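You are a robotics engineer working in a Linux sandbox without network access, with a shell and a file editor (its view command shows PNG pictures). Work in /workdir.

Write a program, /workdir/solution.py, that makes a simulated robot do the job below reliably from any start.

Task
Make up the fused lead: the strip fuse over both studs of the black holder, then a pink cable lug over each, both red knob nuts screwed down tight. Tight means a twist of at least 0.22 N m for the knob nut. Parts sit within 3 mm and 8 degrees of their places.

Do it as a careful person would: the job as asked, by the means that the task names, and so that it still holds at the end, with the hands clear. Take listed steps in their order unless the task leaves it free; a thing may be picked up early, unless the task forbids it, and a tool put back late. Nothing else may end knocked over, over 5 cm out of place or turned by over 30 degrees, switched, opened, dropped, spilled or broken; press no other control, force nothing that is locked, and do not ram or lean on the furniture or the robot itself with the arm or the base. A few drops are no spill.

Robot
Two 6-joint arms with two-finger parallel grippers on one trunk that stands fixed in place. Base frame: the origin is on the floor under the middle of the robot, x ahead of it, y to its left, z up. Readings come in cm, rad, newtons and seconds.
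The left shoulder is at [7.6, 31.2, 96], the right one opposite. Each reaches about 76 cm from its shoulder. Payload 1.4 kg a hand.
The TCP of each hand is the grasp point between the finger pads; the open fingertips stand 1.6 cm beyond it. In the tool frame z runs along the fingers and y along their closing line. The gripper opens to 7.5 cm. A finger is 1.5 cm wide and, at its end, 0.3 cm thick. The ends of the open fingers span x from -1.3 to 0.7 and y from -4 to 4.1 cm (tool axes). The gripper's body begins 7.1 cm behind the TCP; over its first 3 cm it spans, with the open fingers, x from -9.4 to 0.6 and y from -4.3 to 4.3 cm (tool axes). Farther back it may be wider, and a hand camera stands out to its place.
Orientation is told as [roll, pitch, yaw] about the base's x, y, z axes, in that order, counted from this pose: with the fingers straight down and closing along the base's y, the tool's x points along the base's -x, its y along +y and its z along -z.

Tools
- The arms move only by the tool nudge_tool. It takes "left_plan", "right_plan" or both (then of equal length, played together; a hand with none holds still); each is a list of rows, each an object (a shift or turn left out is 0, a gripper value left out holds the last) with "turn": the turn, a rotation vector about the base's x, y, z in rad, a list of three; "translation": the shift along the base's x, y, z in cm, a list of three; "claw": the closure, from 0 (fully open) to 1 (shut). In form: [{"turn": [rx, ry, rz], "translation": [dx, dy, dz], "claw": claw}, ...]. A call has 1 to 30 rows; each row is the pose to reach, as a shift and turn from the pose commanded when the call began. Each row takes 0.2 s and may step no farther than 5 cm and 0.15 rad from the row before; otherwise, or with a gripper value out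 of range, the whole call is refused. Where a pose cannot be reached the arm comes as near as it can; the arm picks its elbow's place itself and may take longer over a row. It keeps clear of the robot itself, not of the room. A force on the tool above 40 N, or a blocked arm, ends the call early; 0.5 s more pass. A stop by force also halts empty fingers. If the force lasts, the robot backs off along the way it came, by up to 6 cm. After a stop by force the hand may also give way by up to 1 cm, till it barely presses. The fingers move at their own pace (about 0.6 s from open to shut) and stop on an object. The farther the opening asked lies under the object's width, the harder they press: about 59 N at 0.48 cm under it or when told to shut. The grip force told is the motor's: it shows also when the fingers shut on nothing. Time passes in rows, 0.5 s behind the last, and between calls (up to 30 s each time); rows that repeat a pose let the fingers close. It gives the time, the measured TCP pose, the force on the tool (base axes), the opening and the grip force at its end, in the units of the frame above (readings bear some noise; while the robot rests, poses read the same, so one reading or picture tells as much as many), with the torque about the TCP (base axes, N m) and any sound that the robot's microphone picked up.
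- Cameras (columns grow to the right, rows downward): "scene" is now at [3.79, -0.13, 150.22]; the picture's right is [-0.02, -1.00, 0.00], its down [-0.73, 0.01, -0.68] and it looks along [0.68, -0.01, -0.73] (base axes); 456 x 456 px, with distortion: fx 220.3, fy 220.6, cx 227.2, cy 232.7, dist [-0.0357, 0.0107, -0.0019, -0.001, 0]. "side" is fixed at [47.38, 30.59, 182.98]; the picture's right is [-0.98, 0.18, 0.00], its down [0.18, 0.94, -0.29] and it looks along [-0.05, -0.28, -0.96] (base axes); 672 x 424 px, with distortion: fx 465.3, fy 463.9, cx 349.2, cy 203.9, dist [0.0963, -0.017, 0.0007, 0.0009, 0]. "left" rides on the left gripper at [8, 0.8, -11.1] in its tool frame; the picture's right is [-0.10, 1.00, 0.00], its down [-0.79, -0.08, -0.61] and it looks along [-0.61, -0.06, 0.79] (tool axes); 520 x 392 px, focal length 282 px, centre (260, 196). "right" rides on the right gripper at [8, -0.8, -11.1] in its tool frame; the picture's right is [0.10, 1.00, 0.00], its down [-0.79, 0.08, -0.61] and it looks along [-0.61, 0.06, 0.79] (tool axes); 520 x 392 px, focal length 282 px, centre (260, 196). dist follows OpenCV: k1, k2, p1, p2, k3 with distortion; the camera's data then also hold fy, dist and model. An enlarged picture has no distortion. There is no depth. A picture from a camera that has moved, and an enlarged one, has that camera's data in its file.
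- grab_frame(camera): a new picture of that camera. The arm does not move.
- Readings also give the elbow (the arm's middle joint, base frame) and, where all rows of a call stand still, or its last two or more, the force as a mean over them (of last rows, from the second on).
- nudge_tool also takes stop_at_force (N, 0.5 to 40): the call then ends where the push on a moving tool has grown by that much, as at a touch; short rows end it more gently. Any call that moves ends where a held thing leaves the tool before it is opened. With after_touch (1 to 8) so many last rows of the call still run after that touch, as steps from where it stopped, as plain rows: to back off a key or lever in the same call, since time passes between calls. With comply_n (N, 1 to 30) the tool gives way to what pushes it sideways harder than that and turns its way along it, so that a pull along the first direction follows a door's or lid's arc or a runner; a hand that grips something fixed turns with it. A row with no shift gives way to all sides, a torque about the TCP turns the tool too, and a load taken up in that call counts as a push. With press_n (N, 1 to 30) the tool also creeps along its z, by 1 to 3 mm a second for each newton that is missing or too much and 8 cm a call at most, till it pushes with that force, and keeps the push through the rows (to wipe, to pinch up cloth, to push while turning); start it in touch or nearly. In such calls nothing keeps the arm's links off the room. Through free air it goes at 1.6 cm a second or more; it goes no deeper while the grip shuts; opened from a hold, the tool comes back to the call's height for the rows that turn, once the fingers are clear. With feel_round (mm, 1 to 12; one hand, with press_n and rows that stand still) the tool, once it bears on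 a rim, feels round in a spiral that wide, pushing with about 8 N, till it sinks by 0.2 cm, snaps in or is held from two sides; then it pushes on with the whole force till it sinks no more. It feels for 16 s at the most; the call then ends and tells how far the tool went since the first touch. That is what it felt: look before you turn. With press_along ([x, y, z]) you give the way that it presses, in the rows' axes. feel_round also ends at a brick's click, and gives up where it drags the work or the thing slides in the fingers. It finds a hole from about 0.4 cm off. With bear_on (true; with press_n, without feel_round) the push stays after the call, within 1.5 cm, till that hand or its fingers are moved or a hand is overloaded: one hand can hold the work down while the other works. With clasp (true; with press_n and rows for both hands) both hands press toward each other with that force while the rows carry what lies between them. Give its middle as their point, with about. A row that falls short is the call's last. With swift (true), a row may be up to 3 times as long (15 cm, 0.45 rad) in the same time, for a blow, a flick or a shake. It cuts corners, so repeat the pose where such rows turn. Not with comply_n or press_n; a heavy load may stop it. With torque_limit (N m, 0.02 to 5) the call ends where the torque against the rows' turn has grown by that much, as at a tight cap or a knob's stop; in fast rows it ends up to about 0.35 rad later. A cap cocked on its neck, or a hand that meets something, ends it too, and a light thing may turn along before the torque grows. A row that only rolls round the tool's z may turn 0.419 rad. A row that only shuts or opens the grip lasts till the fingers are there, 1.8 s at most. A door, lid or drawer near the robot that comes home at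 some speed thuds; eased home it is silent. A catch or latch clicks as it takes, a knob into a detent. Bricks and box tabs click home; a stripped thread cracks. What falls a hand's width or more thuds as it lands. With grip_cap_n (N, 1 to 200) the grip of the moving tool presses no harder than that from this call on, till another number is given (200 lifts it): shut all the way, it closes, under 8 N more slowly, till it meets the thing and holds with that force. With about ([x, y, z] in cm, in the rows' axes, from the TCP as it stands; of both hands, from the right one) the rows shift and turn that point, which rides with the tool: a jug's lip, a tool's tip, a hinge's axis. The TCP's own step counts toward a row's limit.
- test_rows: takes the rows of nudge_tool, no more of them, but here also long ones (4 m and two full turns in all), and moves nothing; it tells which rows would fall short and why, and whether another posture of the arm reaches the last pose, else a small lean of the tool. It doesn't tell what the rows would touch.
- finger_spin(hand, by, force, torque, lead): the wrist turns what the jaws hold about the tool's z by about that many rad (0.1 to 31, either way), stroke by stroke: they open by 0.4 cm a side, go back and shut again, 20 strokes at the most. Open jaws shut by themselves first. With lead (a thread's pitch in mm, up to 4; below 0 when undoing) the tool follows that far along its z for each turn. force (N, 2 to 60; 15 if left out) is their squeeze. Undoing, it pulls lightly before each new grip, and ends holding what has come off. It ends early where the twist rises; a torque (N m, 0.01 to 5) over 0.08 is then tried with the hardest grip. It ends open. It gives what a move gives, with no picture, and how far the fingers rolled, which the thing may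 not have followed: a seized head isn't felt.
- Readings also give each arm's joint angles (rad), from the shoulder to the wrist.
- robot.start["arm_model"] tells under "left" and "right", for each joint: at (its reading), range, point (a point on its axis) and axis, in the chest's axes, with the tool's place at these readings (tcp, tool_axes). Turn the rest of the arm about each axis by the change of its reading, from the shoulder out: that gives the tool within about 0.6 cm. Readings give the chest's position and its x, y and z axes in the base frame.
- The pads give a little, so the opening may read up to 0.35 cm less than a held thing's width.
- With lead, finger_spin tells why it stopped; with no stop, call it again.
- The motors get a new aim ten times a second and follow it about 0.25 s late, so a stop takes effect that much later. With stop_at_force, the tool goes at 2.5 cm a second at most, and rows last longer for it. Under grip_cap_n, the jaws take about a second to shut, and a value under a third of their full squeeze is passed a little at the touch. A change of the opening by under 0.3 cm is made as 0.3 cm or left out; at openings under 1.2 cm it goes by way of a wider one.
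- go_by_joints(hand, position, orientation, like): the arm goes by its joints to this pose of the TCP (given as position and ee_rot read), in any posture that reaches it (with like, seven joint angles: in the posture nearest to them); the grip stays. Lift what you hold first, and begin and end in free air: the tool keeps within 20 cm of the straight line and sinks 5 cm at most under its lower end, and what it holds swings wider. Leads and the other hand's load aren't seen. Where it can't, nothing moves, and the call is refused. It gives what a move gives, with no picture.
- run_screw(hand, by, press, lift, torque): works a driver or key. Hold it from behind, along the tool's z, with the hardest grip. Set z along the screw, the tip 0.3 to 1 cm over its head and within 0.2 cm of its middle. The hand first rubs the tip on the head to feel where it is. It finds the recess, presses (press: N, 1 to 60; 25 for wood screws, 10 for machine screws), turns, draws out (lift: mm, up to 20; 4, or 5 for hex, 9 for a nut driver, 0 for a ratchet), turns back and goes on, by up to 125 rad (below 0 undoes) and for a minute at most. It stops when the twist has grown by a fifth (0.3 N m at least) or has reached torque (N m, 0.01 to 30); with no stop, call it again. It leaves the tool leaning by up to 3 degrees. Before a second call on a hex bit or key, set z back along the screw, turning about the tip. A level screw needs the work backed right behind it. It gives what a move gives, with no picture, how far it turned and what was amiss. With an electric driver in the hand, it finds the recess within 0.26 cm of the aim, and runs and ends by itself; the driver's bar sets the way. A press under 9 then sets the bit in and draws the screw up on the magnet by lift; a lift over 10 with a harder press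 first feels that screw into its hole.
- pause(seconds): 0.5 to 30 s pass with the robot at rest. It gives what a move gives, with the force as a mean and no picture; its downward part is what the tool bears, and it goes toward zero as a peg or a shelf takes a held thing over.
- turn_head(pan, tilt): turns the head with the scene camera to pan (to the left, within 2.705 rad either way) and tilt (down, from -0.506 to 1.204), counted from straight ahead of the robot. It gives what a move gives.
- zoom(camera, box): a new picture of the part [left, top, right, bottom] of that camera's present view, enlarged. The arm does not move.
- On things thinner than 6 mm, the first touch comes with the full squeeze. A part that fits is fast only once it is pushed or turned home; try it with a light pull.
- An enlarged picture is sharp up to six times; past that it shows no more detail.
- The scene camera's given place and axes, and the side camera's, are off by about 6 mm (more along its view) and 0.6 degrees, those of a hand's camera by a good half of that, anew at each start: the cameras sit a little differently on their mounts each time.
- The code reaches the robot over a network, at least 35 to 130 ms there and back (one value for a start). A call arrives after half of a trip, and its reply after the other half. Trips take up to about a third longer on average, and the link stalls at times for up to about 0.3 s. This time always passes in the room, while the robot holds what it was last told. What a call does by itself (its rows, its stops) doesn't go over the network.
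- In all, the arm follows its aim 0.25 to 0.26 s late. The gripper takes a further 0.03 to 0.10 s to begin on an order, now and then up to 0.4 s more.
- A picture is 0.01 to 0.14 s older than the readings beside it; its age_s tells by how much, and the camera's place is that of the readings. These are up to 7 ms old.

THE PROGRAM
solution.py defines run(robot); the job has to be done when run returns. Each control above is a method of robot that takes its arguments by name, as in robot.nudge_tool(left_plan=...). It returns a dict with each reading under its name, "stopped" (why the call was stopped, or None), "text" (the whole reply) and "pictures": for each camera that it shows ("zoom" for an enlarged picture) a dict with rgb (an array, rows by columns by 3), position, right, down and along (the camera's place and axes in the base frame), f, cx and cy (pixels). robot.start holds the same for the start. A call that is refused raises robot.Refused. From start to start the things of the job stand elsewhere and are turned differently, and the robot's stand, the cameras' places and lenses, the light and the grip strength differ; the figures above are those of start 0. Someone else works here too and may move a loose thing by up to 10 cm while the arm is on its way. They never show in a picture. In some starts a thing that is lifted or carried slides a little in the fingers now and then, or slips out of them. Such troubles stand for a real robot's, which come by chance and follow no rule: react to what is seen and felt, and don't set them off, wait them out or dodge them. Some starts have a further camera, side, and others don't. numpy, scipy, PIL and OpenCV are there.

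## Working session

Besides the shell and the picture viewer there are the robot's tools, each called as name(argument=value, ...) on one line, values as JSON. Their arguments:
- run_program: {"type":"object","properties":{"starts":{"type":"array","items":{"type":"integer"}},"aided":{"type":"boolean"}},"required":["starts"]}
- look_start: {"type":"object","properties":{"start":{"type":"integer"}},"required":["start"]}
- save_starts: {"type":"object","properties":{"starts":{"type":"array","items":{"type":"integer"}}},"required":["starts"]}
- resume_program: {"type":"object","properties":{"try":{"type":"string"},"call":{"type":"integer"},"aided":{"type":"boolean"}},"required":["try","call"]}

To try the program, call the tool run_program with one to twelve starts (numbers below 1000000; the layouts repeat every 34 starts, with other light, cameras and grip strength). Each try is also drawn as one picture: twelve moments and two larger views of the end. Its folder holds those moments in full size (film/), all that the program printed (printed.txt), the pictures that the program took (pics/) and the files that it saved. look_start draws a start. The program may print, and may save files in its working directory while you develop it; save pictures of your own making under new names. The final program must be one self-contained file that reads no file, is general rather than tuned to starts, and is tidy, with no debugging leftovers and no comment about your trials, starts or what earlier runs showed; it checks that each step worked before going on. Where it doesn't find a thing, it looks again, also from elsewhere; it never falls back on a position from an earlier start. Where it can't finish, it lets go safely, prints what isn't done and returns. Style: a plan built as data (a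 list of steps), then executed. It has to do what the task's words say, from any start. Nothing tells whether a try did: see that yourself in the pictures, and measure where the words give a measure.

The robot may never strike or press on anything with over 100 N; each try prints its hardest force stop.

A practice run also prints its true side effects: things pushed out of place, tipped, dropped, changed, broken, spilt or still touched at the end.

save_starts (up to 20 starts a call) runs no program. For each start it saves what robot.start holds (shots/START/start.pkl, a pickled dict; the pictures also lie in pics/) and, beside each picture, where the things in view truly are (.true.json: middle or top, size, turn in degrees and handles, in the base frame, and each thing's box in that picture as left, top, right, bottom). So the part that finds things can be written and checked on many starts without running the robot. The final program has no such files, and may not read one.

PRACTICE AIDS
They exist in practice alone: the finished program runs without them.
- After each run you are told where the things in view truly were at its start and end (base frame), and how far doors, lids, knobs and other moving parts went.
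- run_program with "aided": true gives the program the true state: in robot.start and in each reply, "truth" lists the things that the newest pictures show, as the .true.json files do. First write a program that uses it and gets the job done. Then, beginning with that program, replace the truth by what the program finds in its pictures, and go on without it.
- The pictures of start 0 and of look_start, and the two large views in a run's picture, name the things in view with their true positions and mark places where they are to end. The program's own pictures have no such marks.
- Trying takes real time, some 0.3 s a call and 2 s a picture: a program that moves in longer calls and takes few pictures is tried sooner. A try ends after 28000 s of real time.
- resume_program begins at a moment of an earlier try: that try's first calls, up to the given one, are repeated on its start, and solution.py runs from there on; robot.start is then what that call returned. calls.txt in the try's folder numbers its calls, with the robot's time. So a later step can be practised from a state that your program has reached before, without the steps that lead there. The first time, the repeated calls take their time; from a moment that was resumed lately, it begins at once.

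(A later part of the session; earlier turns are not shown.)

```bash
cd /workdir && cat src/00_head* src/10_geometry* src/20_shapes* src/25_parts*
```

```text
"""Makes up the fused lead: strip fuse, two cable lugs, two knob nuts.

Lengths are in cm, angles in rad; poses are 4 x 4 matrices in the base frame.
"""
import itertools
import math
from collections import Counter
from contextlib import contextmanager, suppress
from dataclasses import dataclass, field

import cv2
import numpy as np
from scipy.spatial import ConvexHull
from scipy.spatial.transform import Rotation

# ---------------------------------------------------------------- geometry

X, Y, Z = np.eye(3)
DEG = math.pi / 180


def unit(v):
    v = np.asarray(v, float)
    return v / np.maximum(np.linalg.norm(v, axis=-1, keepdims=True), 1e-12)


def norm(v):
    return float(np.linalg.norm(v))


def wrap(angle, period=2 * math.pi):
    return (angle + period / 2) % period - period / 2


def angle_between(a, b):
    return math.acos(max(-1.0, min(1.0, float(unit(a) @ unit(b)))))


def rot(vector):
    """Rotation matrix of a rotation vector."""
    return cv2.Rodrigues(np.asarray(vector, float))[0]


def rotvec(R):
    return Rotation.from_matrix(R[:3, :3]).as_rotvec()


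def pose(R=None, t=(0, 0, 0)):
    T = np.eye(4)
    if R is not None:
        T[:3, :3] = R
    T[:3, 3] = t
    return T


def shift(t):
    return pose(None, t)


def turn(vector, about=(0, 0, 0)):
    """The motion that turns by a rotation vector about a point."""
    R = rot(vector)
    return pose(R, np.asarray(about) - R @ about)


def inv(T):
    return pose(T[:3, :3].T, -T[:3, :3].T @ T[:3, 3])


def apply(T, points):
    return np.asarray(points, float) @ T[:3, :3].T + T[:3, 3]


def blend(A, B, share):
    """The pose so far along the straight way from A to B."""
    w = rotvec(B[:3, :3] @ A[:3, :3].T)
    return pose(rot(w * share) @ A[:3, :3], A[:3, 3] + (B[:3, 3] - A[:3, 3]) * share)


def gap_between(A, B):
    """Distance and angle between two poses."""
    return norm(A[:3, 3] - B[:3, 3]), norm(rotvec(A[:3, :3] @ B[:3, :3].T))


def heading(v):
    return math.atan2(v[1], v[0])


def tilt_of(T):
    return angle_between(T[:3, 2], Z)


def swing(a, b):
    """The shortest rotation vector that takes direction a to b."""
    return unit(np.cross(a, b)) * angle_between(a, b)


# ---------------------------------------------------------------- shapes

ANY, RED, PINK, WARM, DARK, LIGHT = range(6)    # what tells a surface from its background


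class Block:
    """A convex solid that hides what is behind it, with holes along its z."""

    INSET = 0.03

    def __init__(self, points, cue, holes):
        self.points = np.asarray(points, float).reshape(-1, 3)
        planes = ConvexHull(self.points).equations
        self.planes = planes[np.unique(planes.round(4), axis=0, return_index=True)[1]]
        self.cue, self.holes = cue, holes

    def hides(self, points, eye):
        normals, offsets = self.planes[:, :3], self.planes[:, 3] + self.INSET
        rays = eye - points
        height, rate = points @ normals.T + offsets, rays @ normals.T
        t = -height / np.where(np.abs(rate) < 1e-9, 1e-9, rate)
        enter = np.where(rate < 0, t, 0).max(1).clip(0)
        leave = np.where(rate >= 0, t, 1).min(1).clip(None, 1)
        hidden = enter < leave
        for x, y, radius in self.holes:
            through = [np.hypot(*(points[:, :2] + rays[:, :2] * s[:, None] - (x, y)).T) < radius + self.INSET
                       for s in (enter, leave)]
            hidden &= ~(through[0] & through[1])
        return hidden


class Shape:
    """The edges of a thing, as samples with the normals of the two faces that meet there."""

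    def __init__(self):
        self.samples = np.zeros((0, 15))
        self.blocks = []

    def edges(self, rings, cue=ANY, hole=False, creases=True, step=0.2, skip=()):
        """Adds the surface that joins the rings; skip names rings whose edges do not show."""
        rings = np.asarray(rings, float)
        ahead = np.roll(rings, -1, 1)
        side = unit(np.cross(ahead[1:] - rings[:-1], rings[1:] - ahead[:-1]))
        if np.sum(side[0] * (rings[0] - rings[0].mean(0))) * (-1 if hole else 1) < 0:
            side = -side
        cap = np.broadcast_to(unit(np.cross(rings[0], ahead[0]).sum(0)), rings[:1].shape)
        cap = cap * np.sign(cap[0, 0] @ (rings[-1].mean(0) - rings[0].mean(0)))
        faces = np.concatenate([-cap, side, cap])
        shown = [i for i in range(len(rings)) if i not in skip]
        lines = np.concatenate([
            np.concatenate([rings, ahead, faces[:-1], faces[1:]], -1)[shown].reshape(-1, 12),
            np.concatenate([rings[:-1], rings[1:], np.roll(side, 1, 1), side], -1).reshape(-1, 12)])
        rows = []
        for a, b, n1, n2 in lines.reshape(-1, 4, 3):
            count = max(1, round(norm(b - a) / step))
            crease = creases and n1 @ n2 < 0.6
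            rows += [[*(a + (b - a) * (i + 0.5) / count), *((b - a) / count), *n1, *n2, crease, cue, hole]
                     for i in range(count)]
        self.samples = np.concatenate([self.samples, rows])
        return self

    def block(self, points, cue=ANY, holes=()):
        self.blocks.append(Block(points, cue, holes))
        return self

    def solid(self, rings, cue=ANY, holes=(), **how):
        return self.edges(rings, cue, **how).block(rings, cue, holes)

    @property
    def corners(self):
        return np.concatenate([block.points for block in self.blocks if block.cue != ANY])

    def hides(self, T, points, eye):
        back = inv(T)
        points, eye = apply(back, points), apply(back, eye)
        hidden = np.zeros(len(points), bool)
        for block in self.blocks:
            hidden |= block.hides(points, eye)
        return hidden


def circle(radius, x=0.0, y=0.0, n=32):
    a = np.arange(n) * 2 * math.pi / n
    return np.c_[x + radius * np.cos(a), y + radius * np.sin(a)]


def rectangle(x0, x1, y0, y1, corner=0.0):
    if not corner:
        return np.array([(x1, y1), (x0, y1), (x0, y0), (x1, y0)], float)
    middles = rectangle(x0 + corner, x1 - corner, y0 + corner, y1 - corner)
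    return np.array([m + corner * np.array([math.cos(a), math.sin(a)]) for k, m in enumerate(middles)
                     for a in (k + np.linspace(0, 1, 5)) * math.pi / 2])


def at_height(outline, z):
    return np.c_[outline, np.full(len(outline), z)]


def prism(outline, z0, z1):
    return np.array([at_height(outline, z0), at_height(outline, z1)])


def lathe(profile, x=0.0, y=0.0, n=32):
    return np.array([at_height(circle(r, x, y, n), z) for r, z in profile])


# ---------------------------------------------------------------- the things of the job

STUD_Y, STUD_RADIUS, STUD_TOP, PAD_TOP = 3.05, 0.386, 3.87, 2.25
FRAME = (3.41, 8.54, 0.77)           # half widths and height of the wooden frame round the holder
HOLE_RADIUS = 0.46
FUSE_TAB, FUSE_BODY = 0.136, (1.15, 1.39, -0.115, 1.17)
LUG_RING, LUG_TAB = 1.0, 0.25
SLEEVE_RADIUS, SLEEVE_SPAN, SLEEVE_Z = 0.66, (1.61, 4.57), 0.64
CABLE_RADIUS, CABLE_LENGTH = 0.46, 16.5
KNOB_RADIUS, KNOB_LOBE, KNOB_SPAN, BUSH_RADIUS = 1.31, 0.066, (1.16, 2.4), 0.787


def holder_shape():
    """Origin on the pallet between the studs, y along the holder."""
    shape = Shape()
    shape.solid(prism(rectangle(-FRAME[0], FRAME[0], -FRAME[1], FRAME[1]), 0, FRAME[2]), WARM, step=0.4)
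    shape.edges(prism(rectangle(-2.22, 2.22, -7.3, 7.3), 0, FRAME[2]), hole=True, step=0.4, skip=(0,))
    body = [at_height(rectangle(d - 2.25, 2.25 - d, d - 7.3, 7.3 - d), z)
            for d, z in ((0, 0), (0, 1.4), (0.225, 1.925), (0.75, 2.15))]
    shape.solid(body, DARK, creases=False, step=0.4)
    stud = [(STUD_RADIUS, PAD_TOP), (STUD_RADIUS, STUD_TOP - 0.14), (STUD_RADIUS - 0.14, STUD_TOP)]
    for side in (-1, 1):
        shape.solid(lathe([(1.094, 2.15), (1.094, PAD_TOP)], 0, side * STUD_Y), WARM, creases=False)
        shape.solid(lathe(stud, 0, side * STUD_Y, 24), WARM, creases=False, skip=(0,))
        shape.solid(prism(rectangle(-1.3, 1.3, *sorted([side * 4.73, side * 7.25])), 2.15, 2.44),
                    DARK, creases=False, step=0.4, skip=(0,))
    return shape


def fuse_shape():
    """Origin in the middle of the strip's underside, y along the strip."""
    shape, holes = Shape(), [(0, side * STUD_Y, HOLE_RADIUS) for side in (-1, 1)]
    shape.solid(prism(rectangle(-1.09, 1.09, -4.2, 4.2, 0.53), 0, FUSE_TAB), WARM, holes, creases=False)
    for x, y, radius in holes:
        shape.edges(prism(circle(radius, x, y, 24), 0, FUSE_TAB), WARM, hole=True, creases=False)
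    wide, long, low, high = FUSE_BODY
    body = [at_height(rectangle(d - wide, wide - d, d - long, long - d), z)
            for d, z in ((0, low), (0, high - 0.1), (0.1, high))]
    return shape.solid(body, LIGHT, creases=False)


def along_lug(profile, n=32):
    return lathe(profile, n=n)[..., [2, 0, 1]] + SLEEVE_Z * Z


def lug_shape():
    """Origin in the middle of the ring's underside, x toward the cable."""
    shape, (start, end), neck = Shape(), SLEEVE_SPAN, 0.65
    opening = math.asin(neck / LUG_RING)
    arc = np.linspace(opening, 2 * math.pi - opening, 28)
    outline = np.r_[LUG_RING * np.c_[np.cos(arc), np.sin(arc)], [(start + 0.1, -neck), (start + 0.1, neck)]]
    shape.edges(prism(outline, 0, LUG_TAB), WARM, creases=False)
    shape.edges(prism(circle(HOLE_RADIUS, n=24), 0, LUG_TAB), WARM, hole=True, creases=False)
    shape.block(prism(circle(LUG_RING), 0, LUG_TAB), WARM, [(0, 0, HOLE_RADIUS)])
    shape.block(prism(rectangle(0.6, start + 0.1, -neck, neck), 0, LUG_TAB), WARM)
    sleeve = [(0.5, start), (SLEEVE_RADIUS, start + 0.36), (SLEEVE_RADIUS, end - 0.36), (0.5, end)]
    shape.solid(along_lug(sleeve), PINK, creases=False)
    return shape.block(along_lug([(CABLE_RADIUS, end), (CABLE_RADIUS, end + 3)], 12))


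def nut_shape():
    """Origin in the middle of the bush's underside, x toward a lobe of the knob."""
    shape, (low, high) = Shape(), KNOB_SPAN
    outline = circle(1, n=60) * (KNOB_RADIUS + KNOB_LOBE * np.cos(np.arange(60) * math.pi / 5))[:, None]
    shape.edges(prism(outline, low, high), RED).block(prism(outline[::5] * 0.99, low, high), RED)
    shape.solid(lathe([(BUSH_RADIUS - 0.06, 0), (BUSH_RADIUS, 0.06), (BUSH_RADIUS, low)]),
                WARM, creases=False, skip=(2,))
    shape.edges(prism(circle(0.425, n=24), 0, low), hole=True, skip=(1,))
    return shape.edges(prism(circle(0.625, n=24), high - 0.3, high), hole=True, skip=(0,))


FINGER_FRONT, FINGER_TIP = 0.56, 1.64
FINGER_SECTIONS = (    # z, back edge, inner face, outer face
    (FINGER_TIP, -0.5, 0, 0.277), (0.4, -1.69, 0, 0.5), (-1.09, -2.99, 0.08, 0.766),
    (-3.0, -5.09, 0.276, 1.566), (-4.9, -9.0, 0.6, 2.4))


def finger_rings(side, gap):
    return [at_height(rectangle(back, FINGER_FRONT, *sorted(side * (gap / 2 + np.array(faces)))), z)
            for z, back, *faces in FINGER_SECTIONS]


def fingers_shape(gap):
    """Both fingers in the tool frame; only their ends give edges."""
    shape = Shape()
    for side in (-1, 1):
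        rings = finger_rings(side, gap)
        shape.edges(rings[:4], DARK, creases=False, step=0.25, skip=(1, 2, 3))
        for pair in zip(rings, rings[1:]):
            shape.block(pair)
    return shape.block(prism(rectangle(-9.4, FINGER_FRONT, -5.5, 5.5), -10, -7.1))


HOLDER, FUSE, LUG, NUT = holder_shape(), fuse_shape(), lug_shape(), nut_shape()
```

```bash
cd /workdir && cat src/30_vision* src/32_finding* src/34_ground*
```

```text
# ---------------------------------------------------------------- fitting shapes to pictures

def band(value, low, high, soft):
    return np.clip(np.minimum(value - low, high - value) / soft + 0.5, 0, 1)


def tints(rgb):
    """For each cue, how surely each pixel has that colour."""
    hue, vivid, bright = cv2.split(cv2.cvtColor(rgb, cv2.COLOR_RGB2HSV))
    hue, bright = wrap(hue, 360), bright / float(np.clip(np.percentile(bright, 80), 0.05, 0.66))
    lit, light = band(bright, 0.18, 99, 0.1), band(vivid, -1, 0.3, 0.06) * band(bright, 1.22, 99, 0.3)
    red = np.maximum(band(hue, -20, 11, 4) * band(vivid, 0.42, 2, 0.1), band(hue, -15, 5, 4) * band(vivid, 0.21, 2, 0.08))
    return {RED: red * lit,
            PINK: band(hue, -85, -22, 6) * band(vivid, 0.27, 2, 0.08) * lit,
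            WARM: np.maximum(band(hue, 13, 60, 4) * band(vivid, 0.27, 2, 0.08) * lit, 0.7 * light),
            DARK: band(bright, -1, 0.55, 0.5) * band(vivid, -1, 0.5, 0.1),
            LIGHT: light * band(vivid, -1, 0.2, 0.06)}


class View:
    """A picture without distortion, and the pose of its camera."""

    def __init__(self, picture, camera):
        self.camera = camera
        self.f, self.middle = picture["f"], np.array([picture["cx"], picture["cy"]]) - 0.5
        self.rgb = np.asarray(picture["rgb"], np.uint8)
        self.size = np.array(self.rgb.shape[1::-1])
        smooth = cv2.GaussianBlur(self.rgb.astype(np.float32) / 255, (0, 0), 0.8)
        self.lab, self.tints = cv2.cvtColor(smooth, cv2.COLOR_RGB2Lab), tints(smooth)
        self.cover = []    # (shape, pose) of what may hide other things

    @property
    def eye(self):
        return self.camera[:3, 3]

    def project(self, points):
        local = (np.asarray(points, float) - self.eye) @ self.camera[:3, :3]
        return self.middle + self.f * local[..., :2] / np.maximum(local[..., 2:], 0.1)

    def ray(self, pixels):
        flat = (np.asarray(pixels, float) - self.middle) / self.f
        return unit(np.concatenate([flat, np.ones_like(flat[..., :1])], -1) @ self.camera[:3, :3].T)

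    def on_level(self, pixels, z):
        ray = self.ray(pixels)
        return self.eye + ray * ((z - self.eye[2]) / np.minimum(ray[..., 2:], -0.02))

    def scale(self, point):
        """Pixels for each cm at a point."""
        return self.f / max(1.0, (point - self.eye) @ self.camera[:3, 2])

    def inside(self, pixels, border=3):
        return np.all((pixels > border) & (pixels < self.size - border), -1)

    def paint(self, shape, T, canvas, place=lambda pixels: pixels):
        """Fills the outline of each block with 1 + its cue, the nearest last."""
        solids = [(apply(T, block.points), block.cue) for block in shape.blocks]
        for points, cue in sorted(solids, key=lambda solid: -norm(solid[0].mean(0) - self.eye)):
            outline = np.clip(place(self.project(points)) * 16, -1e6, 1e6).astype(np.int32)
            cv2.fillConvexPoly(canvas, cv2.convexHull(outline), 1 + cue, shift=4)
        return canvas


def sample(image, pixels):
    return cv2.remap(image, pixels.astype(np.float32), None, cv2.INTER_LINEAR, borderMode=cv2.BORDER_REPLICATE)


# The change of L, a and b on going from the background into a surface.
CUES = np.array([(0, 0, 0), (0, 0.9, 0.4), (0, 0.9, -0.4), (0, 0.2, 1.0), (-0.7, 0, 0), (0.7, 0, 0)])


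def contour(shape, T, view):
    """The samples that show: indices, points, pixels, outward normals, lengths in pixels, cues."""
    s = shape.samples
    sight = apply(inv(T), view.eye) - s[:, :3]
    first, second = np.sum(sight * s[:, 6:9], 1) > 0, np.sum(sight * s[:, 9:12], 1) > 0
    rim = first != second
    index = np.flatnonzero(rim | (first & second & (s[:, 12] > 0)))
    points = apply(T, s[index, :3])
    shown = view.inside(view.project(points))
    for other, where in [(shape, T)] + view.cover:
        shown[shown] = ~other.hides(where, points[shown], view.eye)
    index, points = index[shown], points[shown]
    s, pixels = s[index], view.project(points)
    along = view.project(points + s[:, 3:6] @ T[:3, :3].T) - pixels
    normals = unit(along) @ np.array([[0, 1], [-1, 0]])
    out = view.project(points + 0.01 * (s[:, 6:9] + s[:, 9:12]) @ T[:3, :3].T) - pixels
    normals *= np.where(np.sum(out * normals, 1) < 0, -1, 1)[:, None]
    cues = np.where(rim[index], s[:, 13], ANY).astype(int)
    return index, points, pixels, normals, np.linalg.norm(along, axis=1), cues


def find_edges(view, pixels, normals, cues, spread):
    """For each sample the offset of the likeliest edge along its normal, and the trust in it."""
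    step = max(0.5, spread / 4)
    offsets = np.arange(-12, 13) * step
    lab = sample(view.lab, pixels[:, None] + offsets[None, :, None] * normals[:, None])
    change = (lab[:, :-2] - lab[:, 2:]) / min(1.0, step) ** 0.7
    any_change = np.linalg.norm(change * (0.6, 1, 1), axis=2)
    cued = np.sum(change * CUES[cues][:, None], 2).clip(0)
    trust_any = np.array([0.7, 0.15, 0.15, 0.6, 0.4, 0.6])[cues][:, None]
    strength = np.maximum(any_change * trust_any, cued)
    mid, before, after = strength[:, 1:-1], strength[:, :-2], strength[:, 2:]
    peak = (mid > before) & (mid >= after)
    where = offsets[2:-2] + step * np.where(peak, 0.5 * (after - before) / (2 * mid - before - after + 1e-6), 0)
    score = peak * mid ** 2 / (mid ** 2 + 16) * (mid / (mid + 15) + 0.5) / 1.2 * np.exp(-0.5 * (where / spread) ** 2)
    best = score.argmax(1)[:, None]
    return np.take_along_axis(where, best, 1)[:, 0], np.take_along_axis(score, best, 1)[:, 0]


@dataclass
class Fit:
    pose: np.ndarray
    match: float    # the share of the visible outline that lies on edges of the picture
    shown: float    # the length of the visible outline, cm


def fit_shape(shape, start, views, reach=0.4, play=(1, 1, 1, 0.3, 0.3, 0.3), prior=None):
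    """Moves a shape till its edges lie on those of the pictures.

    reach is how far off the start may be; play says how far the shape is likely to be
    shifted along and turned about the base's axes from the prior pose.
    """
    T, prior = start.copy(), start if prior is None else prior
    stiffness = 1 / np.square(play)
    spreads = [reach]
    while spreads[-1] * max(v.scale(T[:3, 3]) for v in views) > 1.5:
        spreads.append(spreads[-1] * 0.78)
    for spread in spreads + spreads[-1:] * 3:
        away = np.r_[T[:3, 3] - prior[:3, 3], rotvec(T[:3, :3] @ prior[:3, :3].T)]
        H, g, matched, shown = np.diag(stiffness), -stiffness * away, 0.0, 1e-6
        for view in views:
            _, points, pixels, normals, lengths, cues = contour(shape, T, view)
            if len(points) < 4:
                continue
            scale = view.scale(T[:3, 3])
            sigma = max(1.5, spread * scale)
            offsets, trust = find_edges(view, pixels, normals, cues, sigma)
            local = (points - view.eye) @ view.camera[:3, :3]
            push = np.c_[normals, -np.sum(normals * local[:, :2], 1) / local[:, 2]] * view.f / local[:, 2:]
            push = push @ view.camera[:3, :3].T
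            J = np.c_[push, np.cross(points - T[:3, 3], push)]
            weight = trust * lengths / (3 * sigma ** 2)
            H, g = H + (J.T * weight) @ J, g + (J.T * weight) @ offsets
            matched, shown = matched + trust @ lengths / scale, shown + lengths.sum() / scale
        step = np.linalg.solve(H, g)
        T = shift(step[:3]) @ turn(step[3:], T[:3, 3]) @ T
    return Fit(T, matched / shown, shown)


# ---------------------------------------------------------------- finding things by their colours

class Patch:
    """The part of a picture round a point, where poses are judged by the colours they would cover."""

    SCALE, SLACK = 10, 10    # pixels for each cm, and how many of them a guess may be off

    def __init__(self, view, point, radius):
        self.view, self.middle = view, view.project(point)
        self.half, self.step = int(radius * self.SCALE) + self.SLACK, view.scale(point) / self.SCALE
        span = np.arange(-self.half, self.half + 1) * self.step
        pixels = np.stack(np.meshgrid(span, span), -1) + self.middle
        hidden = self.blank()
        for shape, T in view.cover:
            view.paint(shape, T, hidden, self.place)
        self.open = ((hidden == 0) & view.inside(pixels, 0)).astype(np.float32)
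        self.tints = {cue: sample(tint, pixels) * self.open for cue, tint in view.tints.items()}

    def blank(self):
        return np.zeros((2 * self.half + 1,) * 2, np.uint8)

    def place(self, pixels):
        return (pixels - self.middle) / self.step + self.half

    def slide(self, kind, T):
        """The pose shifted on its level to where its colours fit best, and their gain there."""
        painted = self.view.paint(kind.shape, T, self.blank(), self.place)
        inner = painted[self.SLACK:-self.SLACK, self.SLACK:-self.SLACK]
        gain = sum(cv2.matchTemplate(2 * self.tints[cue] - self.open, (inner == 1 + cue).astype(np.float32), cv2.TM_CCORR)
                   for cue in (kind.cue, WARM))
        _, best, _, at = cv2.minMaxLoc(gain)
        core = apply(T, kind.core)
        moved = self.view.on_level(self.view.project(core) + (np.array(at) - self.SLACK) * self.step, core[2])
        return best, shift(moved - core) @ T

    def overlap(self, kind, T):
        """From 0 to 1: how well the colours round a pose are those of the thing and end where it ends."""
        painted = self.view.paint(kind.shape, T, self.blank(), self.place)
        near = cv2.dilate(painted, cv2.getStructuringElement(cv2.MORPH_ELLIPSE, (13, 13))) > 0
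        both, either = 0.0, 0.5 * self.SCALE ** 2
        for cue, spill in ((kind.cue, 1.0), (WARM, 0.4)):
            inside = painted == 1 + cue
            both += self.tints[cue][inside].sum()
            either += self.open[inside].sum() + spill * self.tints[cue][near & (painted == 0)].sum()
        return float(both / either)


@dataclass
class Part:
    kind: "Kind"
    pose: np.ndarray
    trust: float
    eye: np.ndarray    # from where it was found
    skew: np.ndarray = field(default_factory=lambda: np.zeros(3))    # how far a hand finds it from there
    cable: np.ndarray = field(default_factory=lambda: np.zeros((0, 3)))

    @property
    def core(self):
        return apply(self.pose, self.kind.core)

    @property
    def points(self):
        return np.concatenate([apply(self.pose, self.kind.shape.corners), self.cable])


def spots(kind, view, scale):
    """The pixels at which the colour of a kind of part is thickest."""
    thick = cv2.GaussianBlur(view.tints[kind.cue], (0, 0), 0.5 * scale)
    width = 2 * int(1.6 * scale) + 1
    peaks = (thick == cv2.dilate(thick, np.ones((width, width), np.uint8))) & (thick > kind.thickness)
    return list(cv2.connectedComponentsWithStats(peaks.astype(np.uint8))[3][1:])


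def best_fit(kind, patch, starts, play, reach=0.25):
    """The part that fits best from these starts, each of which comes with a bonus."""
    parts = []
    for bonus, T in starts:
        fit = fit_shape(kind.shape, T, [patch.view], reach, play)
        trust = bonus + 0.7 * patch.overlap(kind, fit.pose) + 0.5 * fit.match
        parts.append(Part(kind, fit.pose, trust, patch.view.eye))
    return max(parts, key=lambda part: part.trust)


def identify(kind, view, pixel, ground, guesses=(), finalists=4):
    """The part that best explains the picture at a pixel, lying on the ground or like one of the guesses."""
    lying = []
    for R in kind.postures:
        rise = (R @ kind.core)[2] - (kind.shape.corners @ R[2]).min()
        lying.append(pose(R, ground.meet(view, pixel, rise) - R @ kind.core))
    patch, starts = Patch(view, apply(lying[0], kind.core), kind.radius + 0.7), []
    for T in guesses:
        core = apply(T, kind.core)
        if norm(view.project(core) - pixel) < 2.5 * view.scale(core):
            starts.append((0.03, patch.slide(kind, shift(view.on_level(pixel, core[2]) - core) @ T)[1]))
    wanted = len(starts) + finalists
    for _, T in sorted((patch.slide(kind, T) for T in lying), key=lambda found: -found[0]):
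        if len(starts) < wanted and all(kind.differ(T, other) for _, other in starts):
            starts.append((0.02 * (tilt_of(T) < 0.1), T))
    return best_fit(kind, patch, starts, (0.5, 0.5, 0.25, 0.12, 0.12, 0.2))


def find_holder(view, guess, doubt):
    """Fits the holder to a picture in which it may lie so many cm from the guess."""
    count, scale = round(doubt / 0.6), view.scale(guess[:3, 3])
    starts = []
    for steps in itertools.product(range(-count, count + 1), repeat=2):
        T = shift(view.camera[:3, :2] @ steps * 0.6) @ guess
        _, _, pixels, normals, lengths, cues = contour(HOLDER, T, view)
        if len(pixels) > 10:
            starts.append((find_edges(view, pixels, normals, cues, 0.3 * scale)[1] @ lengths / lengths.sum(), T))
    starts = [T for _, T in sorted(starts, key=lambda start: -start[0])[:4]]
    play = np.array([1, 1, 1, 0.06, 0.06, 0.06]) * np.clip(doubt, 0.5, 1)
    fits = [fit_shape(HOLDER, T, [view], min(doubt, 0.5), play, guess) for T in starts]
    return max(fits, key=lambda fit: fit.match, default=Fit(guess, 0.0, 0.0))


class Grid:
    """Square cells over the bench; rows go along x and columns along y."""

    CELL, CORNER, SIZE = 0.25, np.array([0.0, -70.0]), np.array([360, 560])

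    @classmethod
    def index(cls, points):
        cells = np.rint((np.asarray(points)[..., :2] - cls.CORNER) / cls.CELL).astype(int)
        return cells[..., 0].clip(0, cls.SIZE[0] - 1), cells[..., 1].clip(0, cls.SIZE[1] - 1)

    @classmethod
    def centres(cls, z):
        cells = np.moveaxis(np.indices(cls.SIZE), 0, -1) * cls.CELL + cls.CORNER
        return np.concatenate([cells, np.full((*cls.SIZE, 1), z)], -1)


def from_above(views, cue, z):
    """One colour of the pictures, laid on the grid at a height."""
    total, count = 0.0, 1e-6
    for view in views:
        pixels = view.project(Grid.centres(z))
        total, count = total + sample(view.tints[cue], pixels) * view.inside(pixels), count + view.inside(pixels)
    return (total / count).astype(np.float32)


def holder_guesses(views):
    """Poses at which a wooden frame lies round a black body, the likeliest first."""
    warm, dark = from_above(views, WARM, PALLET_TOP + FRAME[2]), from_above(views, DARK, PALLET_TOP + 2)
    cells = np.moveaxis(np.mgrid[-44:45, -44:45], 0, -1) * Grid.CELL
    found = []
    for yaw in np.arange(-90, 90, 5) * DEG:
        x, y = np.moveaxis(np.abs(cells @ rot(yaw * Z)[:2, :2]), -1, 0)
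        body, frame, rim = ((x < 2.2) & (y < 7.3), (x < FRAME[0]) & (y < FRAME[1]), (x < 4.6) & (y < 9.8))
        share = lambda area: (area / area.sum()).astype(np.float32)
        gain = (cv2.filter2D(warm, -1, share(frame & ~body) - share(rim & ~frame))
                + cv2.filter2D(dark, -1, share(body) - share(rim & ~frame)))
        _, best, _, (column, row) = cv2.minMaxLoc(gain)
        found.append((best, pose(rot(yaw * Z), (*(Grid.CORNER + Grid.CELL * np.array([row, column])), PALLET_TOP))))
    return [T for _, T in sorted(found, key=lambda guess: -guess[0])[:2]]


def trace_cable(lug, dark, ground):
    """Follows the dark line that leaves a lug's sleeve; a point for each cm, draped over the ground."""
    ridge = cv2.GaussianBlur(dark, (0, 0), 1.2) - 0.8 * cv2.GaussianBlur(dark, (0, 0), 5)
    start, bends = apply(lug, (SLEEVE_SPAN[1], 0, SLEEVE_Z)), np.array([0, 0.06, -0.06, 0.2, -0.2, 0.45, -0.45])
    paths, ways, gains = start[None, None, :2], np.array([heading(lug[:3, 0])]), np.zeros(1)
    for _ in range(int(CABLE_LENGTH)):
        ways = (ways[:, None] + bends).ravel()
        paths = np.repeat(paths, len(bends), 0)
        ends = paths[:, -1] + np.c_[np.cos(ways), np.sin(ways)]
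        gains = (gains[:, None] - 0.15 * np.abs(bends) - 1.2 * bends ** 2).ravel() + ridge[Grid.index(ends)]
        kept = np.argsort(-gains)[:300]
        paths, ways, gains = np.concatenate([paths, ends[:, None]], 1)[kept], ways[kept], gains[kept]
    under = np.r_[start[2], ground.height(paths[0, 1:]) + CABLE_RADIUS]
    steps = np.arange(len(under))
    return np.c_[paths[0], (under - 0.3 * np.abs(steps[:, None] - steps)).max(1)]


# ---------------------------------------------------------------- heights of the workplace

BENCH_TOP, PALLET_TOP = 78.0, 79.4
PALLET = (-18.0, 7.0, -30.0, 30.0)       # the sides of the pallet, in the holder's frame
FUSE_REST = (0.9, 3.1, -21.3, -16.7)
WORK_AREA = (-30.0, 14.0, -50.0, 50.0)   # the tools of the bench lie behind it
PLATE_EDGE, PLATE_SPAN = 15.1, (83.5, 85.3)    # of the plate that the arms stand on
ROBOT_PLATE = Shape().block(prism(rectangle(-20, PLATE_EDGE + 1, -45, 45), *PLATE_SPAN))


class Ground:
    """The height of the highest thing over each cell of the grid."""

    def __init__(self, z=None):
        self.z = np.full(Grid.SIZE, BENCH_TOP, np.float32) if z is None else z.copy()

    def add(self, points):
        cells = np.stack(Grid.index(points)[::-1], -1).astype(np.int32)
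        inside = cv2.fillConvexPoly(np.zeros(Grid.SIZE, np.uint8), cv2.convexHull(cells), 1) > 0
        self.z[inside] = np.maximum(self.z[inside], points[:, 2].max())

    def add_shape(self, shape, T):
        for block in shape.blocks:
            self.add(apply(T, block.points))

    def with_parts(self, parts):
        ground = Ground(self.z)
        section = at_height(circle(CABLE_RADIUS + 0.2, n=8), CABLE_RADIUS)
        for part in parts:
            ground.add_shape(part.kind.shape, part.pose)
            for a, b in zip(part.cable, part.cable[1:]):
                ground.add(np.r_[a + section, b + section])
        return ground

    def widened(self, margin):
        """The ground with every high thing wider by a margin; below zero, narrower."""
        width, change = 2 * round(abs(margin) / Grid.CELL) + 1, cv2.dilate if margin > 0 else cv2.erode
        return Ground(change(self.z, cv2.getStructuringElement(cv2.MORPH_ELLIPSE, (width, width))))

    def height(self, points):
        return self.z[Grid.index(points)]

    def meet(self, view, pixel, rise):
        """The point at a pixel that lies so far above its support."""
        for level in PALLET_TOP + np.array([2.15, FRAME[2], 0]):
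            point = view.on_level(pixel, level + rise)
            if self.height(point) > level - 0.05:
                return point
        return view.on_level(pixel, BENCH_TOP + rise)


def fixture(holder):
    """The pallet and what is fixed on it."""
    ground = Ground()
    ground.add(apply(holder, at_height(rectangle(*PALLET), 0)))
    ground.add(apply(holder, at_height(rectangle(*FUSE_REST), FRAME[2])))
    ground.add_shape(HOLDER, holder)
    return ground


def within(points, holder, sides):
    x, y, _ = np.moveaxis(apply(inv(holder), points), -1, 0)
    return (sides[0] < x) & (x < sides[1]) & (sides[2] < y) & (y < sides[3])
```

```bash
cd /workdir && cat src/36_kinds* src/40_arm* 
```

```text
# ---------------------------------------------------------------- the kinds of part, and how each is gripped

def turns(axis, degrees):
    return [rot(a * DEG * axis) for a in degrees]


def products(outer, inner):
    return [A @ B for A in outer for B in inner]


def grips(point, closing, approach, pitches, depth, shrink=0.0):
    """Tool poses, pitched about the closing line, whose fingertips reach so deep past a point."""
    found = []
    for R, pitch in zip(turns(closing, pitches), pitches):
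        way = R @ approach
        past = depth - shrink * abs(math.sin(pitch * DEG))
        found.append(pose(np.c_[np.cross(closing, way), closing, way], point + (past - FINGER_TIP) * way))
    return found


@dataclass(eq=False)
class Kind:
    name: str
    sides: tuple        # its seats: 1 is the left stud, -1 the right one, 0 both
    shape: Shape
    cue: int
    thickness: float    # how much of its colour makes a spot worth a closer look
    core: np.ndarray    # the middle of the coloured body
    radius: float       # how far the part reaches from there
    order: int          # its symmetry about z
    postures: list      # how it may lie
    falls: list         # how it may be let go, and how it then comes to lie
    widths: tuple       # the least and the most that the jaws read on it
    grips: list         # tool poses in its frame, each with the cost of fitting the part from it

    def __post_init__(self):
        self.spins = np.array([pose(R) for R in turns(Z, np.arange(self.order) * 360 / self.order)])
        self.tools = np.array([tool for tools, _ in self.grips for tool in tools])
        self.fit_costs = np.array([cost for tools, cost in self.grips for _ in tools])
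        self.body = next(block.points for block in self.shape.blocks if block.cue == self.cue)
        self.opening = self.widths[1] + 1.0

    def differ(self, A, B):
        """Whether two poses are more than small variants of each other."""
        spin = abs(wrap(heading((A[:3, :3].T @ B[:3, :3])[:, 0]), 2 * math.pi / self.order))
        return angle_between(A[:3, 2], B[:3, 2]) > 0.4 or spin > 0.25


def falls(axis, pairs):
    return [turns(axis, pair) for pair in pairs]


NEVER = math.inf
PITCHES = range(-40, 31, 10)
FUSE_CORE, LUG_CORE, NUT_CORE = np.array([(0, 0, 0.6), (3.1, 0, SLEEVE_Z), (0, 0, 1.78)])

FUSES = Kind(
    "fuse", (0,), FUSE, LIGHT, 0.55, FUSE_CORE, 4.4, 2,
    postures=products(turns(Z, range(0, 360, 12)), turns(Y, (0, 90, 180))),
    falls=falls(Y, [(0, 0), (40, 0), (90, 90), (130, 90)]), widths=(1.0, 3.0),
    grips=[(grips(FUSE_CORE, Y, -Z, PITCHES, 0.25, 0.5), 0.0), (grips(FUSE_CORE, X, -Z, PITCHES, 0.4, 0.4), 0.6),
           (grips(FUSE_CORE, X, Z, PITCHES, 0.3, 0.4), NEVER)]
    + [(grips(FUSE_CORE - 0.07 * Z, side * Z, X, PITCHES, 0.4, 0.4), NEVER) for side in (1, -1)])

LUGS = Kind(
    "lug", (1, -1), LUG, PINK, 0.3, LUG_CORE, 4.2, 1,
    postures=products(turns(Z, range(0, 360, 12)), turns(X, (0, 35, -35, 70, -70, 110, -110, 140, -140, 180))),
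    falls=falls(X, [(0, 0), (25, 0), (-25, 0), (65, 65), (-65, -65), (100, 100), (-100, -100)]), widths=(0.95, 1.45),
    grips=[(grips(LUG_CORE, side * R[:, 1], -R[:, 2], PITCHES, 0.42, 0.3), cost)
           for R in turns(X, range(0, 360, 12)) for side, cost in ((1, 0.0), (-1, 8.0))])

NUTS = Kind(
    "nut", (1, -1), NUT, RED, 0.3, NUT_CORE, 2.0, 6,
    postures=products(turns(Z, (0, 20, 40)), turns(X, (0, 180)))
    + products(turns(Z, range(0, 360, 15)), turns(X, (63, 90))),
    falls=falls(X, [(0, 0), (12, 0), (90, 90), (102, 90)]), widths=(2.2, 3.0),
    grips=[(grips(NUT_CORE, R[:, 1], -Z, [pitch], 0.45), cost if abs(pitch) < 40 else NEVER)
           for R, cost in zip(turns(Z, (0, 30)), (0.0, 0.5)) for pitch in range(-180, 180, 9)])

KINDS = (FUSES, LUGS, NUTS)


# ---------------------------------------------------------------- the arms

DOWN = np.diag([-1.0, 1.0, -1.0])        # the tool's axes at roll = pitch = yaw = 0
BASES = {"left": np.array([6.0, 30.0, 96.0]), "right": np.array([6.0, -30.0, 96.0])}
SHOULDER, UPPER_ARM, FOREARM, WRIST = 2.0, 26.4, math.hypot(24.5, 6.0), 7.4
ELBOW_BEND = math.atan2(6.0, 24.5)
TCP_FROM_WRIST = np.array([4.4, 0.0, 16.63])
JOINT_LOW = np.array([-2.58, -1.536, ELBOW_BEND + 0.15, -1.536, -1.536, -2.059])
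JOINT_HIGH = np.array([2.58, 2.059, 3.054, 1.536, 1.536, 2.059])
FRICTION = np.array([0.0065, 0.025, 0.015, 0.015, 0.012, 0.012])    # how far each joint trails its command
FULL_GAP = 7.5
CARRY_LEVEL = 92.0


def forward(hand, q):
    """The tool pose at these joint angles: base, shoulder, elbow and the wrist's pitch, lean and roll."""
    base, shoulder, elbow, pitch, lean, roll = q
    links = np.array([shoulder, shoulder + elbow - ELBOW_BEND, shoulder + elbow + pitch])
    lengths = np.array([UPPER_ARM, FOREARM, WRIST])
    wrist = rot(base * Z) @ (SHOULDER + lengths @ np.sin(links), 0, lengths @ np.cos(links))
    R = rot(base * Z) @ rot((links[2] - math.pi) * Y) @ rot(lean * X) @ rot(roll * Z) @ DOWN
    return pose(R, BASES[hand] + wrist + R @ TCP_FROM_WRIST)


def joints(hand, T):
    """The joint angles for one tool pose or many; beyond its reach the arm comes out stretched."""
    R = T[..., :3, :3]
    wrist = T[..., :3, 3] - R @ TCP_FROM_WRIST - BASES[hand]
    base = np.arctan2(wrist[..., 1], wrist[..., 0])
    c, s, M = np.cos(base)[..., None], np.sin(base)[..., None], R @ DOWN
    out, across = c * M[..., 0, :] + s * M[..., 1, :], c * M[..., 1, :] - s * M[..., 0, :]
    slope = np.arctan2(out[..., 2], M[..., 2, 2])
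    r = np.hypot(wrist[..., 0], wrist[..., 1]) - SHOULDER + WRIST * np.sin(slope)
    z = wrist[..., 2] + WRIST * np.cos(slope)
    fold = np.clip((r * r + z * z - UPPER_ARM ** 2 - FOREARM ** 2) / (2 * UPPER_ARM * FOREARM), -1, 1)
    bend = np.arccos(fold)
    shoulder = np.arctan2(r, z) - np.arctan2(FOREARM * np.sin(bend), UPPER_ARM + FOREARM * fold)
    elbow = bend + ELBOW_BEND
    return np.stack([base, shoulder, elbow, slope + math.pi - shoulder - elbow,
                     np.arcsin(np.clip(-across[..., 2], -1, 1)), np.arctan2(across[..., 0], across[..., 1])], -1)


def room(q):
    """How far the joints are from their nearest limit."""
    return np.minimum(q - JOINT_LOW, JOINT_HIGH - q).min(-1)


def alike(tools, T, distance):
    """Which of the poses lie near another and are turned much as it is."""
    return ((np.linalg.norm(tools[..., :3, 3] - T[:3, 3], axis=-1) < distance)
            & (np.sum(tools[..., :3, :3] * T[:3, :3], (-1, -2)) > 2.9))


def claw_for(gap):
    return float(np.clip(1 - gap / FULL_GAP, 0, 1))


def camera_pose(picture):
    u, _, vt = np.linalg.svd(np.c_[picture["right"], picture["down"], picture["along"]])
    return pose(u @ vt, picture["position"])


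class Trouble(Exception):
    """A step did not go as it should."""


class Link:
    """The robot, and the latest readings of its arms."""

    def __init__(self, robot):
        self.robot, self.latest = robot, robot.start

    def call(self, control, **arguments):
        try:
            reply = getattr(self.robot, control)(**arguments)
        except self.robot.Refused as refusal:
            raise Trouble(f"{control} was refused: {refusal}") from refusal
        if "left_position" in reply:
            self.latest = reply
        return reply


class Arm:
    """One arm. Goals are true poses; readings and commands differ from them by slant and offset."""

    def __init__(self, link, hand):
        self.link, self.hand = link, hand
        self.slant, self.offset = np.zeros(3), np.zeros(3)
        self.aim = self.reading
        self.picture = link.robot.start["pictures"][hand]
        self.mount = inv(self.reading) @ camera_pose(self.picture)
        self.lag = np.zeros(6)
        self.failures = []    # tool poses at which something went wrong
        self.side = 1 if hand == "left" else -1
        self.parked = pose(rot(1.25 * self.side * Z) @ DOWN, (15, 57 * self.side, 102))

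    def sensor(self, name):
        return np.array(self.link.latest[f"{self.hand}_{name}"], float)

    @property
    def reading(self):
        return pose(Rotation.from_euler("xyz", self.sensor("ee_rot")).as_matrix() @ DOWN, self.sensor("position"))

    @property
    def gap(self):
        return float(self.sensor("finger_gap"))

    @property
    def tool(self):
        return self.as_true(self.reading)

    @property
    def aimed(self):
        return self.as_true(self.aim)

    @property
    def holds(self):
        return self.gap > 0.4 and self.sensor("gripper_force") > 5

    def misgivings(self, tools):
        """A cost for poses that are like one that failed."""
        return sum(1.5 * alike(tools, T, 2.5) for T in self.failures)

    @contextmanager
    def attempt(self, tool):
        """Remembers a pose if what is done there fails."""
        try:
            yield
        except Trouble:
            self.failures.append(tool)
            raise

    def is_over(self, tools):
        return alike(tools, self.tool, 7)

    def as_true(self, read):
        return pose(rot(self.slant) @ read[:3, :3], read[:3, 3] + self.offset)

    def as_read(self, goal):
        read = goal.copy()
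        read[..., :3, :3] = rot(-self.slant) @ goal[..., :3, :3]
        read[..., :3, 3] -= self.offset
        return read

    def joints_for(self, goal):
        return joints(self.hand, self.as_read(goal))

    def way_in(self, tool):
        """The way down that keeps what lies between the jaws between them; it slants in under the robot's plate."""
        near = np.clip((PLATE_EDGE + 6.5 + self.offset[0] - tool[..., 0, 3:]) / 4, 0, 1)
        way, closing = -Z - 0.8 * near * X, tool[..., :3, 1]
        return unit(way - np.sum(way * closing, -1, keepdims=True) * closing)

    def backed_off(self, tool, distance):
        backed = tool.copy()
        backed[..., :3, 3] -= distance * self.way_in(tool)
        return backed

    def correct(self, tool):
        """Takes this for the true pose of the tool at the present reading."""
        self.slant = rotvec(tool[:3, :3] @ self.reading[:3, :3].T)
        self.offset = tool[:3, 3] - self.reading[:3, 3]

    def play(self, path, gap=None, **options):
        """Commands one set of joint angles after the other, a row each."""
        aims = [forward(self.hand, np.clip(q, JOINT_LOW + 0.01, JOINT_HIGH - 0.01)) for q in path]
        for first in range(0, len(aims), 30):
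            batch = aims[first:first + 30]
            rows = [{"translation": (T[:3, 3] - self.aim[:3, 3]).tolist(),
                     "turn": rotvec(T[:3, :3] @ self.aim[:3, :3].T).tolist(),
                     **({} if gap is None else {"claw": claw_for(gap)})} for T in batch]
            reply = self.link.call("nudge_tool", **{f"{self.hand}_plan": rows}, **options)
            self.aim = batch[-1]
            short = [key for key in reply if "out of reach" in key]
            if reply["stopped"] or short:
                self.aim = self.reading
                raise Trouble(f"the {self.hand} arm was stopped: {reply['stopped'] or short[0]}")

    def between(self, first, last, step, angle):
        """Joint angles from first to last, so that the tool steps no farther than step and angle."""
        for count in itertools.count(max(1, int(np.abs(last - first).max() / (2 * angle)))):
            path = np.linspace(first, last, count + 1)
            poses = [forward(self.hand, q) for q in path]
            if np.all(np.array([gap_between(*pair) for pair in zip(poses, poses[1:])]) < (step, angle)):
                return list(path[1:])

    def through(self, stations, step=3.5, angle=0.13, wait=0, rest=1, **options):
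        """Passes through sets of joint angles, standing still for some rows before and after."""
        path = [joints(self.hand, self.aim)] * (1 + wait)
        for q in stations:
            path += self.between(path[-1], q, step, angle)
        self.play(path[1:] + path[-1:] * rest, **options)

    def raised(self, T, level):
        """Joint angles for a pose lifted to a level, and drawn in as far as the arm needs."""
        T = shift(max(0.0, level - T[2, 3]) * Z) @ T
        inward = unit((BASES[self.hand] - T[:3, 3]) * (1, 1, 0))
        options = self.joints_for(np.array([shift(d * inward) @ T for d in np.arange(0, 12, 0.5)]))
        return np.clip(options[np.argmax(options[:, 2] > JOINT_LOW[2] + 0.08)], JOINT_LOW + 0.02, JOINT_HIGH - 0.02)

    def travel(self, goal, level=CARRY_LEVEL, **options):
        """Goes up to a level, across, and down to a pose."""
        distance, angle = gap_between(self.aimed, goal)
        stations = []
        if distance > 4 or angle > 0.3:
            for q in np.linspace(self.raised(self.aimed, level), self.raised(goal, level), 7):
                stations.append(self.raised(self.as_true(forward(self.hand, q)), level))
        self.through(stations + [self.raised(goal, 0)], **options)

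    def park(self):
        """Stands the hand aside, out of the scene camera's way."""
        if gap_between(self.aim, self.parked)[0] > 1:
            self.travel(self.as_true(self.parked), 96)

    def resync(self):
        """Parks by the joints, which makes the commanded pose known again after a stop."""
        self.link.call("go_by_joints", hand=self.hand, position=self.parked[:3, 3].tolist(),
                       orientation=rotvec(self.parked[:3, :3] @ DOWN).tolist())
        self.aim, self.lag = self.parked, np.zeros(6)

    def slide(self, motion, step=0.5, **options):
        """Applies a motion, given in true coordinates, to the commanded pose along a straight way."""
        start = self.aimed
        end = motion @ start
        count = 1 + int(gap_between(start, end)[0] / 2)
        self.through([self.raised(blend(start, end, (i + 1) / count), 0) for i in range(count)], step, **options)

    def withdraw(self, distance, **options):
        self.slide(shift(-distance * self.way_in(self.aimed)), 0.9, **options)

    def follow(self, tools, gap=None, **options):
        """Passes through tool poses, making up for the joints' friction; the jaws move before that."""
        path = self.joints_for(np.array(tools))
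        path += FRICTION * np.clip(np.gradient(path, axis=0) / 0.004, -1, 1)
        self.through(list(path), angle=0.145, rest=2, wait=0 if gap is None else 2, gap=gap, **options)

    def orbit(self, tool, centre, first, last, **options):
        """Takes a tool pose round a vertical axis from one angle to another."""
        angles = np.linspace(first, last, 2 + int(abs(last - first) / 0.12))
        self.follow([turn(a * Z, centre) @ tool for a in angles], **options)

    def settle(self, goal, way=-Z, tolerance=0.08, tries=3):
        """Arrives at a pose along a way, every joint from a known side, so that friction repeats."""
        wanted = self.joints_for(goal)
        run_up = self.joints_for(shift(-1.8 * way) @ goal) - wanted
        sides = np.where(np.abs(run_up) > FRICTION / 3, -np.sign(run_up), -1)
        run_up = -sides * np.maximum(np.abs(run_up), 2.5 * FRICTION)
        for _ in range(tries):
            command = wanted + sides * FRICTION + self.lag
            self.through([command + run_up], rest=2)
            self.play(list(np.linspace(command + run_up, command, 7)[1:]) + [command] * 2)
            self.lag = self.lag + 0.8 * np.clip(wanted - joints(self.hand, self.reading), -0.03, 0.03)
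            miss = self.tool[:3, 3] - goal[:3, 3]
            if norm(miss - 0.7 * way * (miss @ way)) < tolerance:
                break

    def reach_for(self, goal):
        """Brings the open fingers to a pose, or eases off what they meet on the way; returns how far they stay short."""
        way, lag = self.way_in(goal), self.lag
        self.settle(goal, way, 0.12, 2)
        short = float((goal[:3, 3] - self.tool[:3, 3]) @ way)
        if short > 0.3:
            self.lag = lag
            self.settle(shift(-(short + 0.1) * way) @ goal, way, tries=1)
        return short

    def set_gap(self, gap, rows=5, **options):
        self.play([joints(self.hand, self.aim)] * rows, gap, **options)

    def look(self, point=None, radius=None):
        """A picture of the hand's camera, enlarged round a point if one is given."""
        camera = self.tool @ self.mount
        if point is None:
            view = View(self.link.call("grab_frame", camera=self.hand)["pictures"][self.hand], camera)
        else:
            box = box_round(View(self.picture, camera), point, radius)
            view = View(self.link.call("zoom", camera=self.hand, box=box)["pictures"]["zoom"], camera)
        view.cover.append((fingers_shape(self.gap), self.tool))
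        return view


class Head:
    """The scene camera."""

    def __init__(self, link):
        self.link, self.whole = link, None

    def aim(self, tilt):
        self.link.call("turn_head", pan=0.0, tilt=tilt)
        picture = self.link.call("grab_frame", camera="scene")["pictures"]["scene"]
        self.whole = View(picture, camera_pose(picture))

    def look(self, point, radius):
        box = box_round(self.whole, np.asarray(point, float), radius)
        picture = self.link.call("zoom", camera="scene", box=box)["pictures"]["zoom"]
        view = View(picture, camera_pose(picture))
        view.cover.append((ROBOT_PLATE, np.eye(4)))
        return view


def box_round(view, point, radius):
    """The part of a picture, in the picture's proportions, that shows a ball round a point."""
    half = view.size / view.size.min() * radius * view.scale(point)
    half = np.clip(half, view.size / 12, view.size / 2)
    middle = np.clip(view.project(point), half, view.size - half)
    return [int(round(v)) for v in (*(middle - half), *(middle + half))]
```

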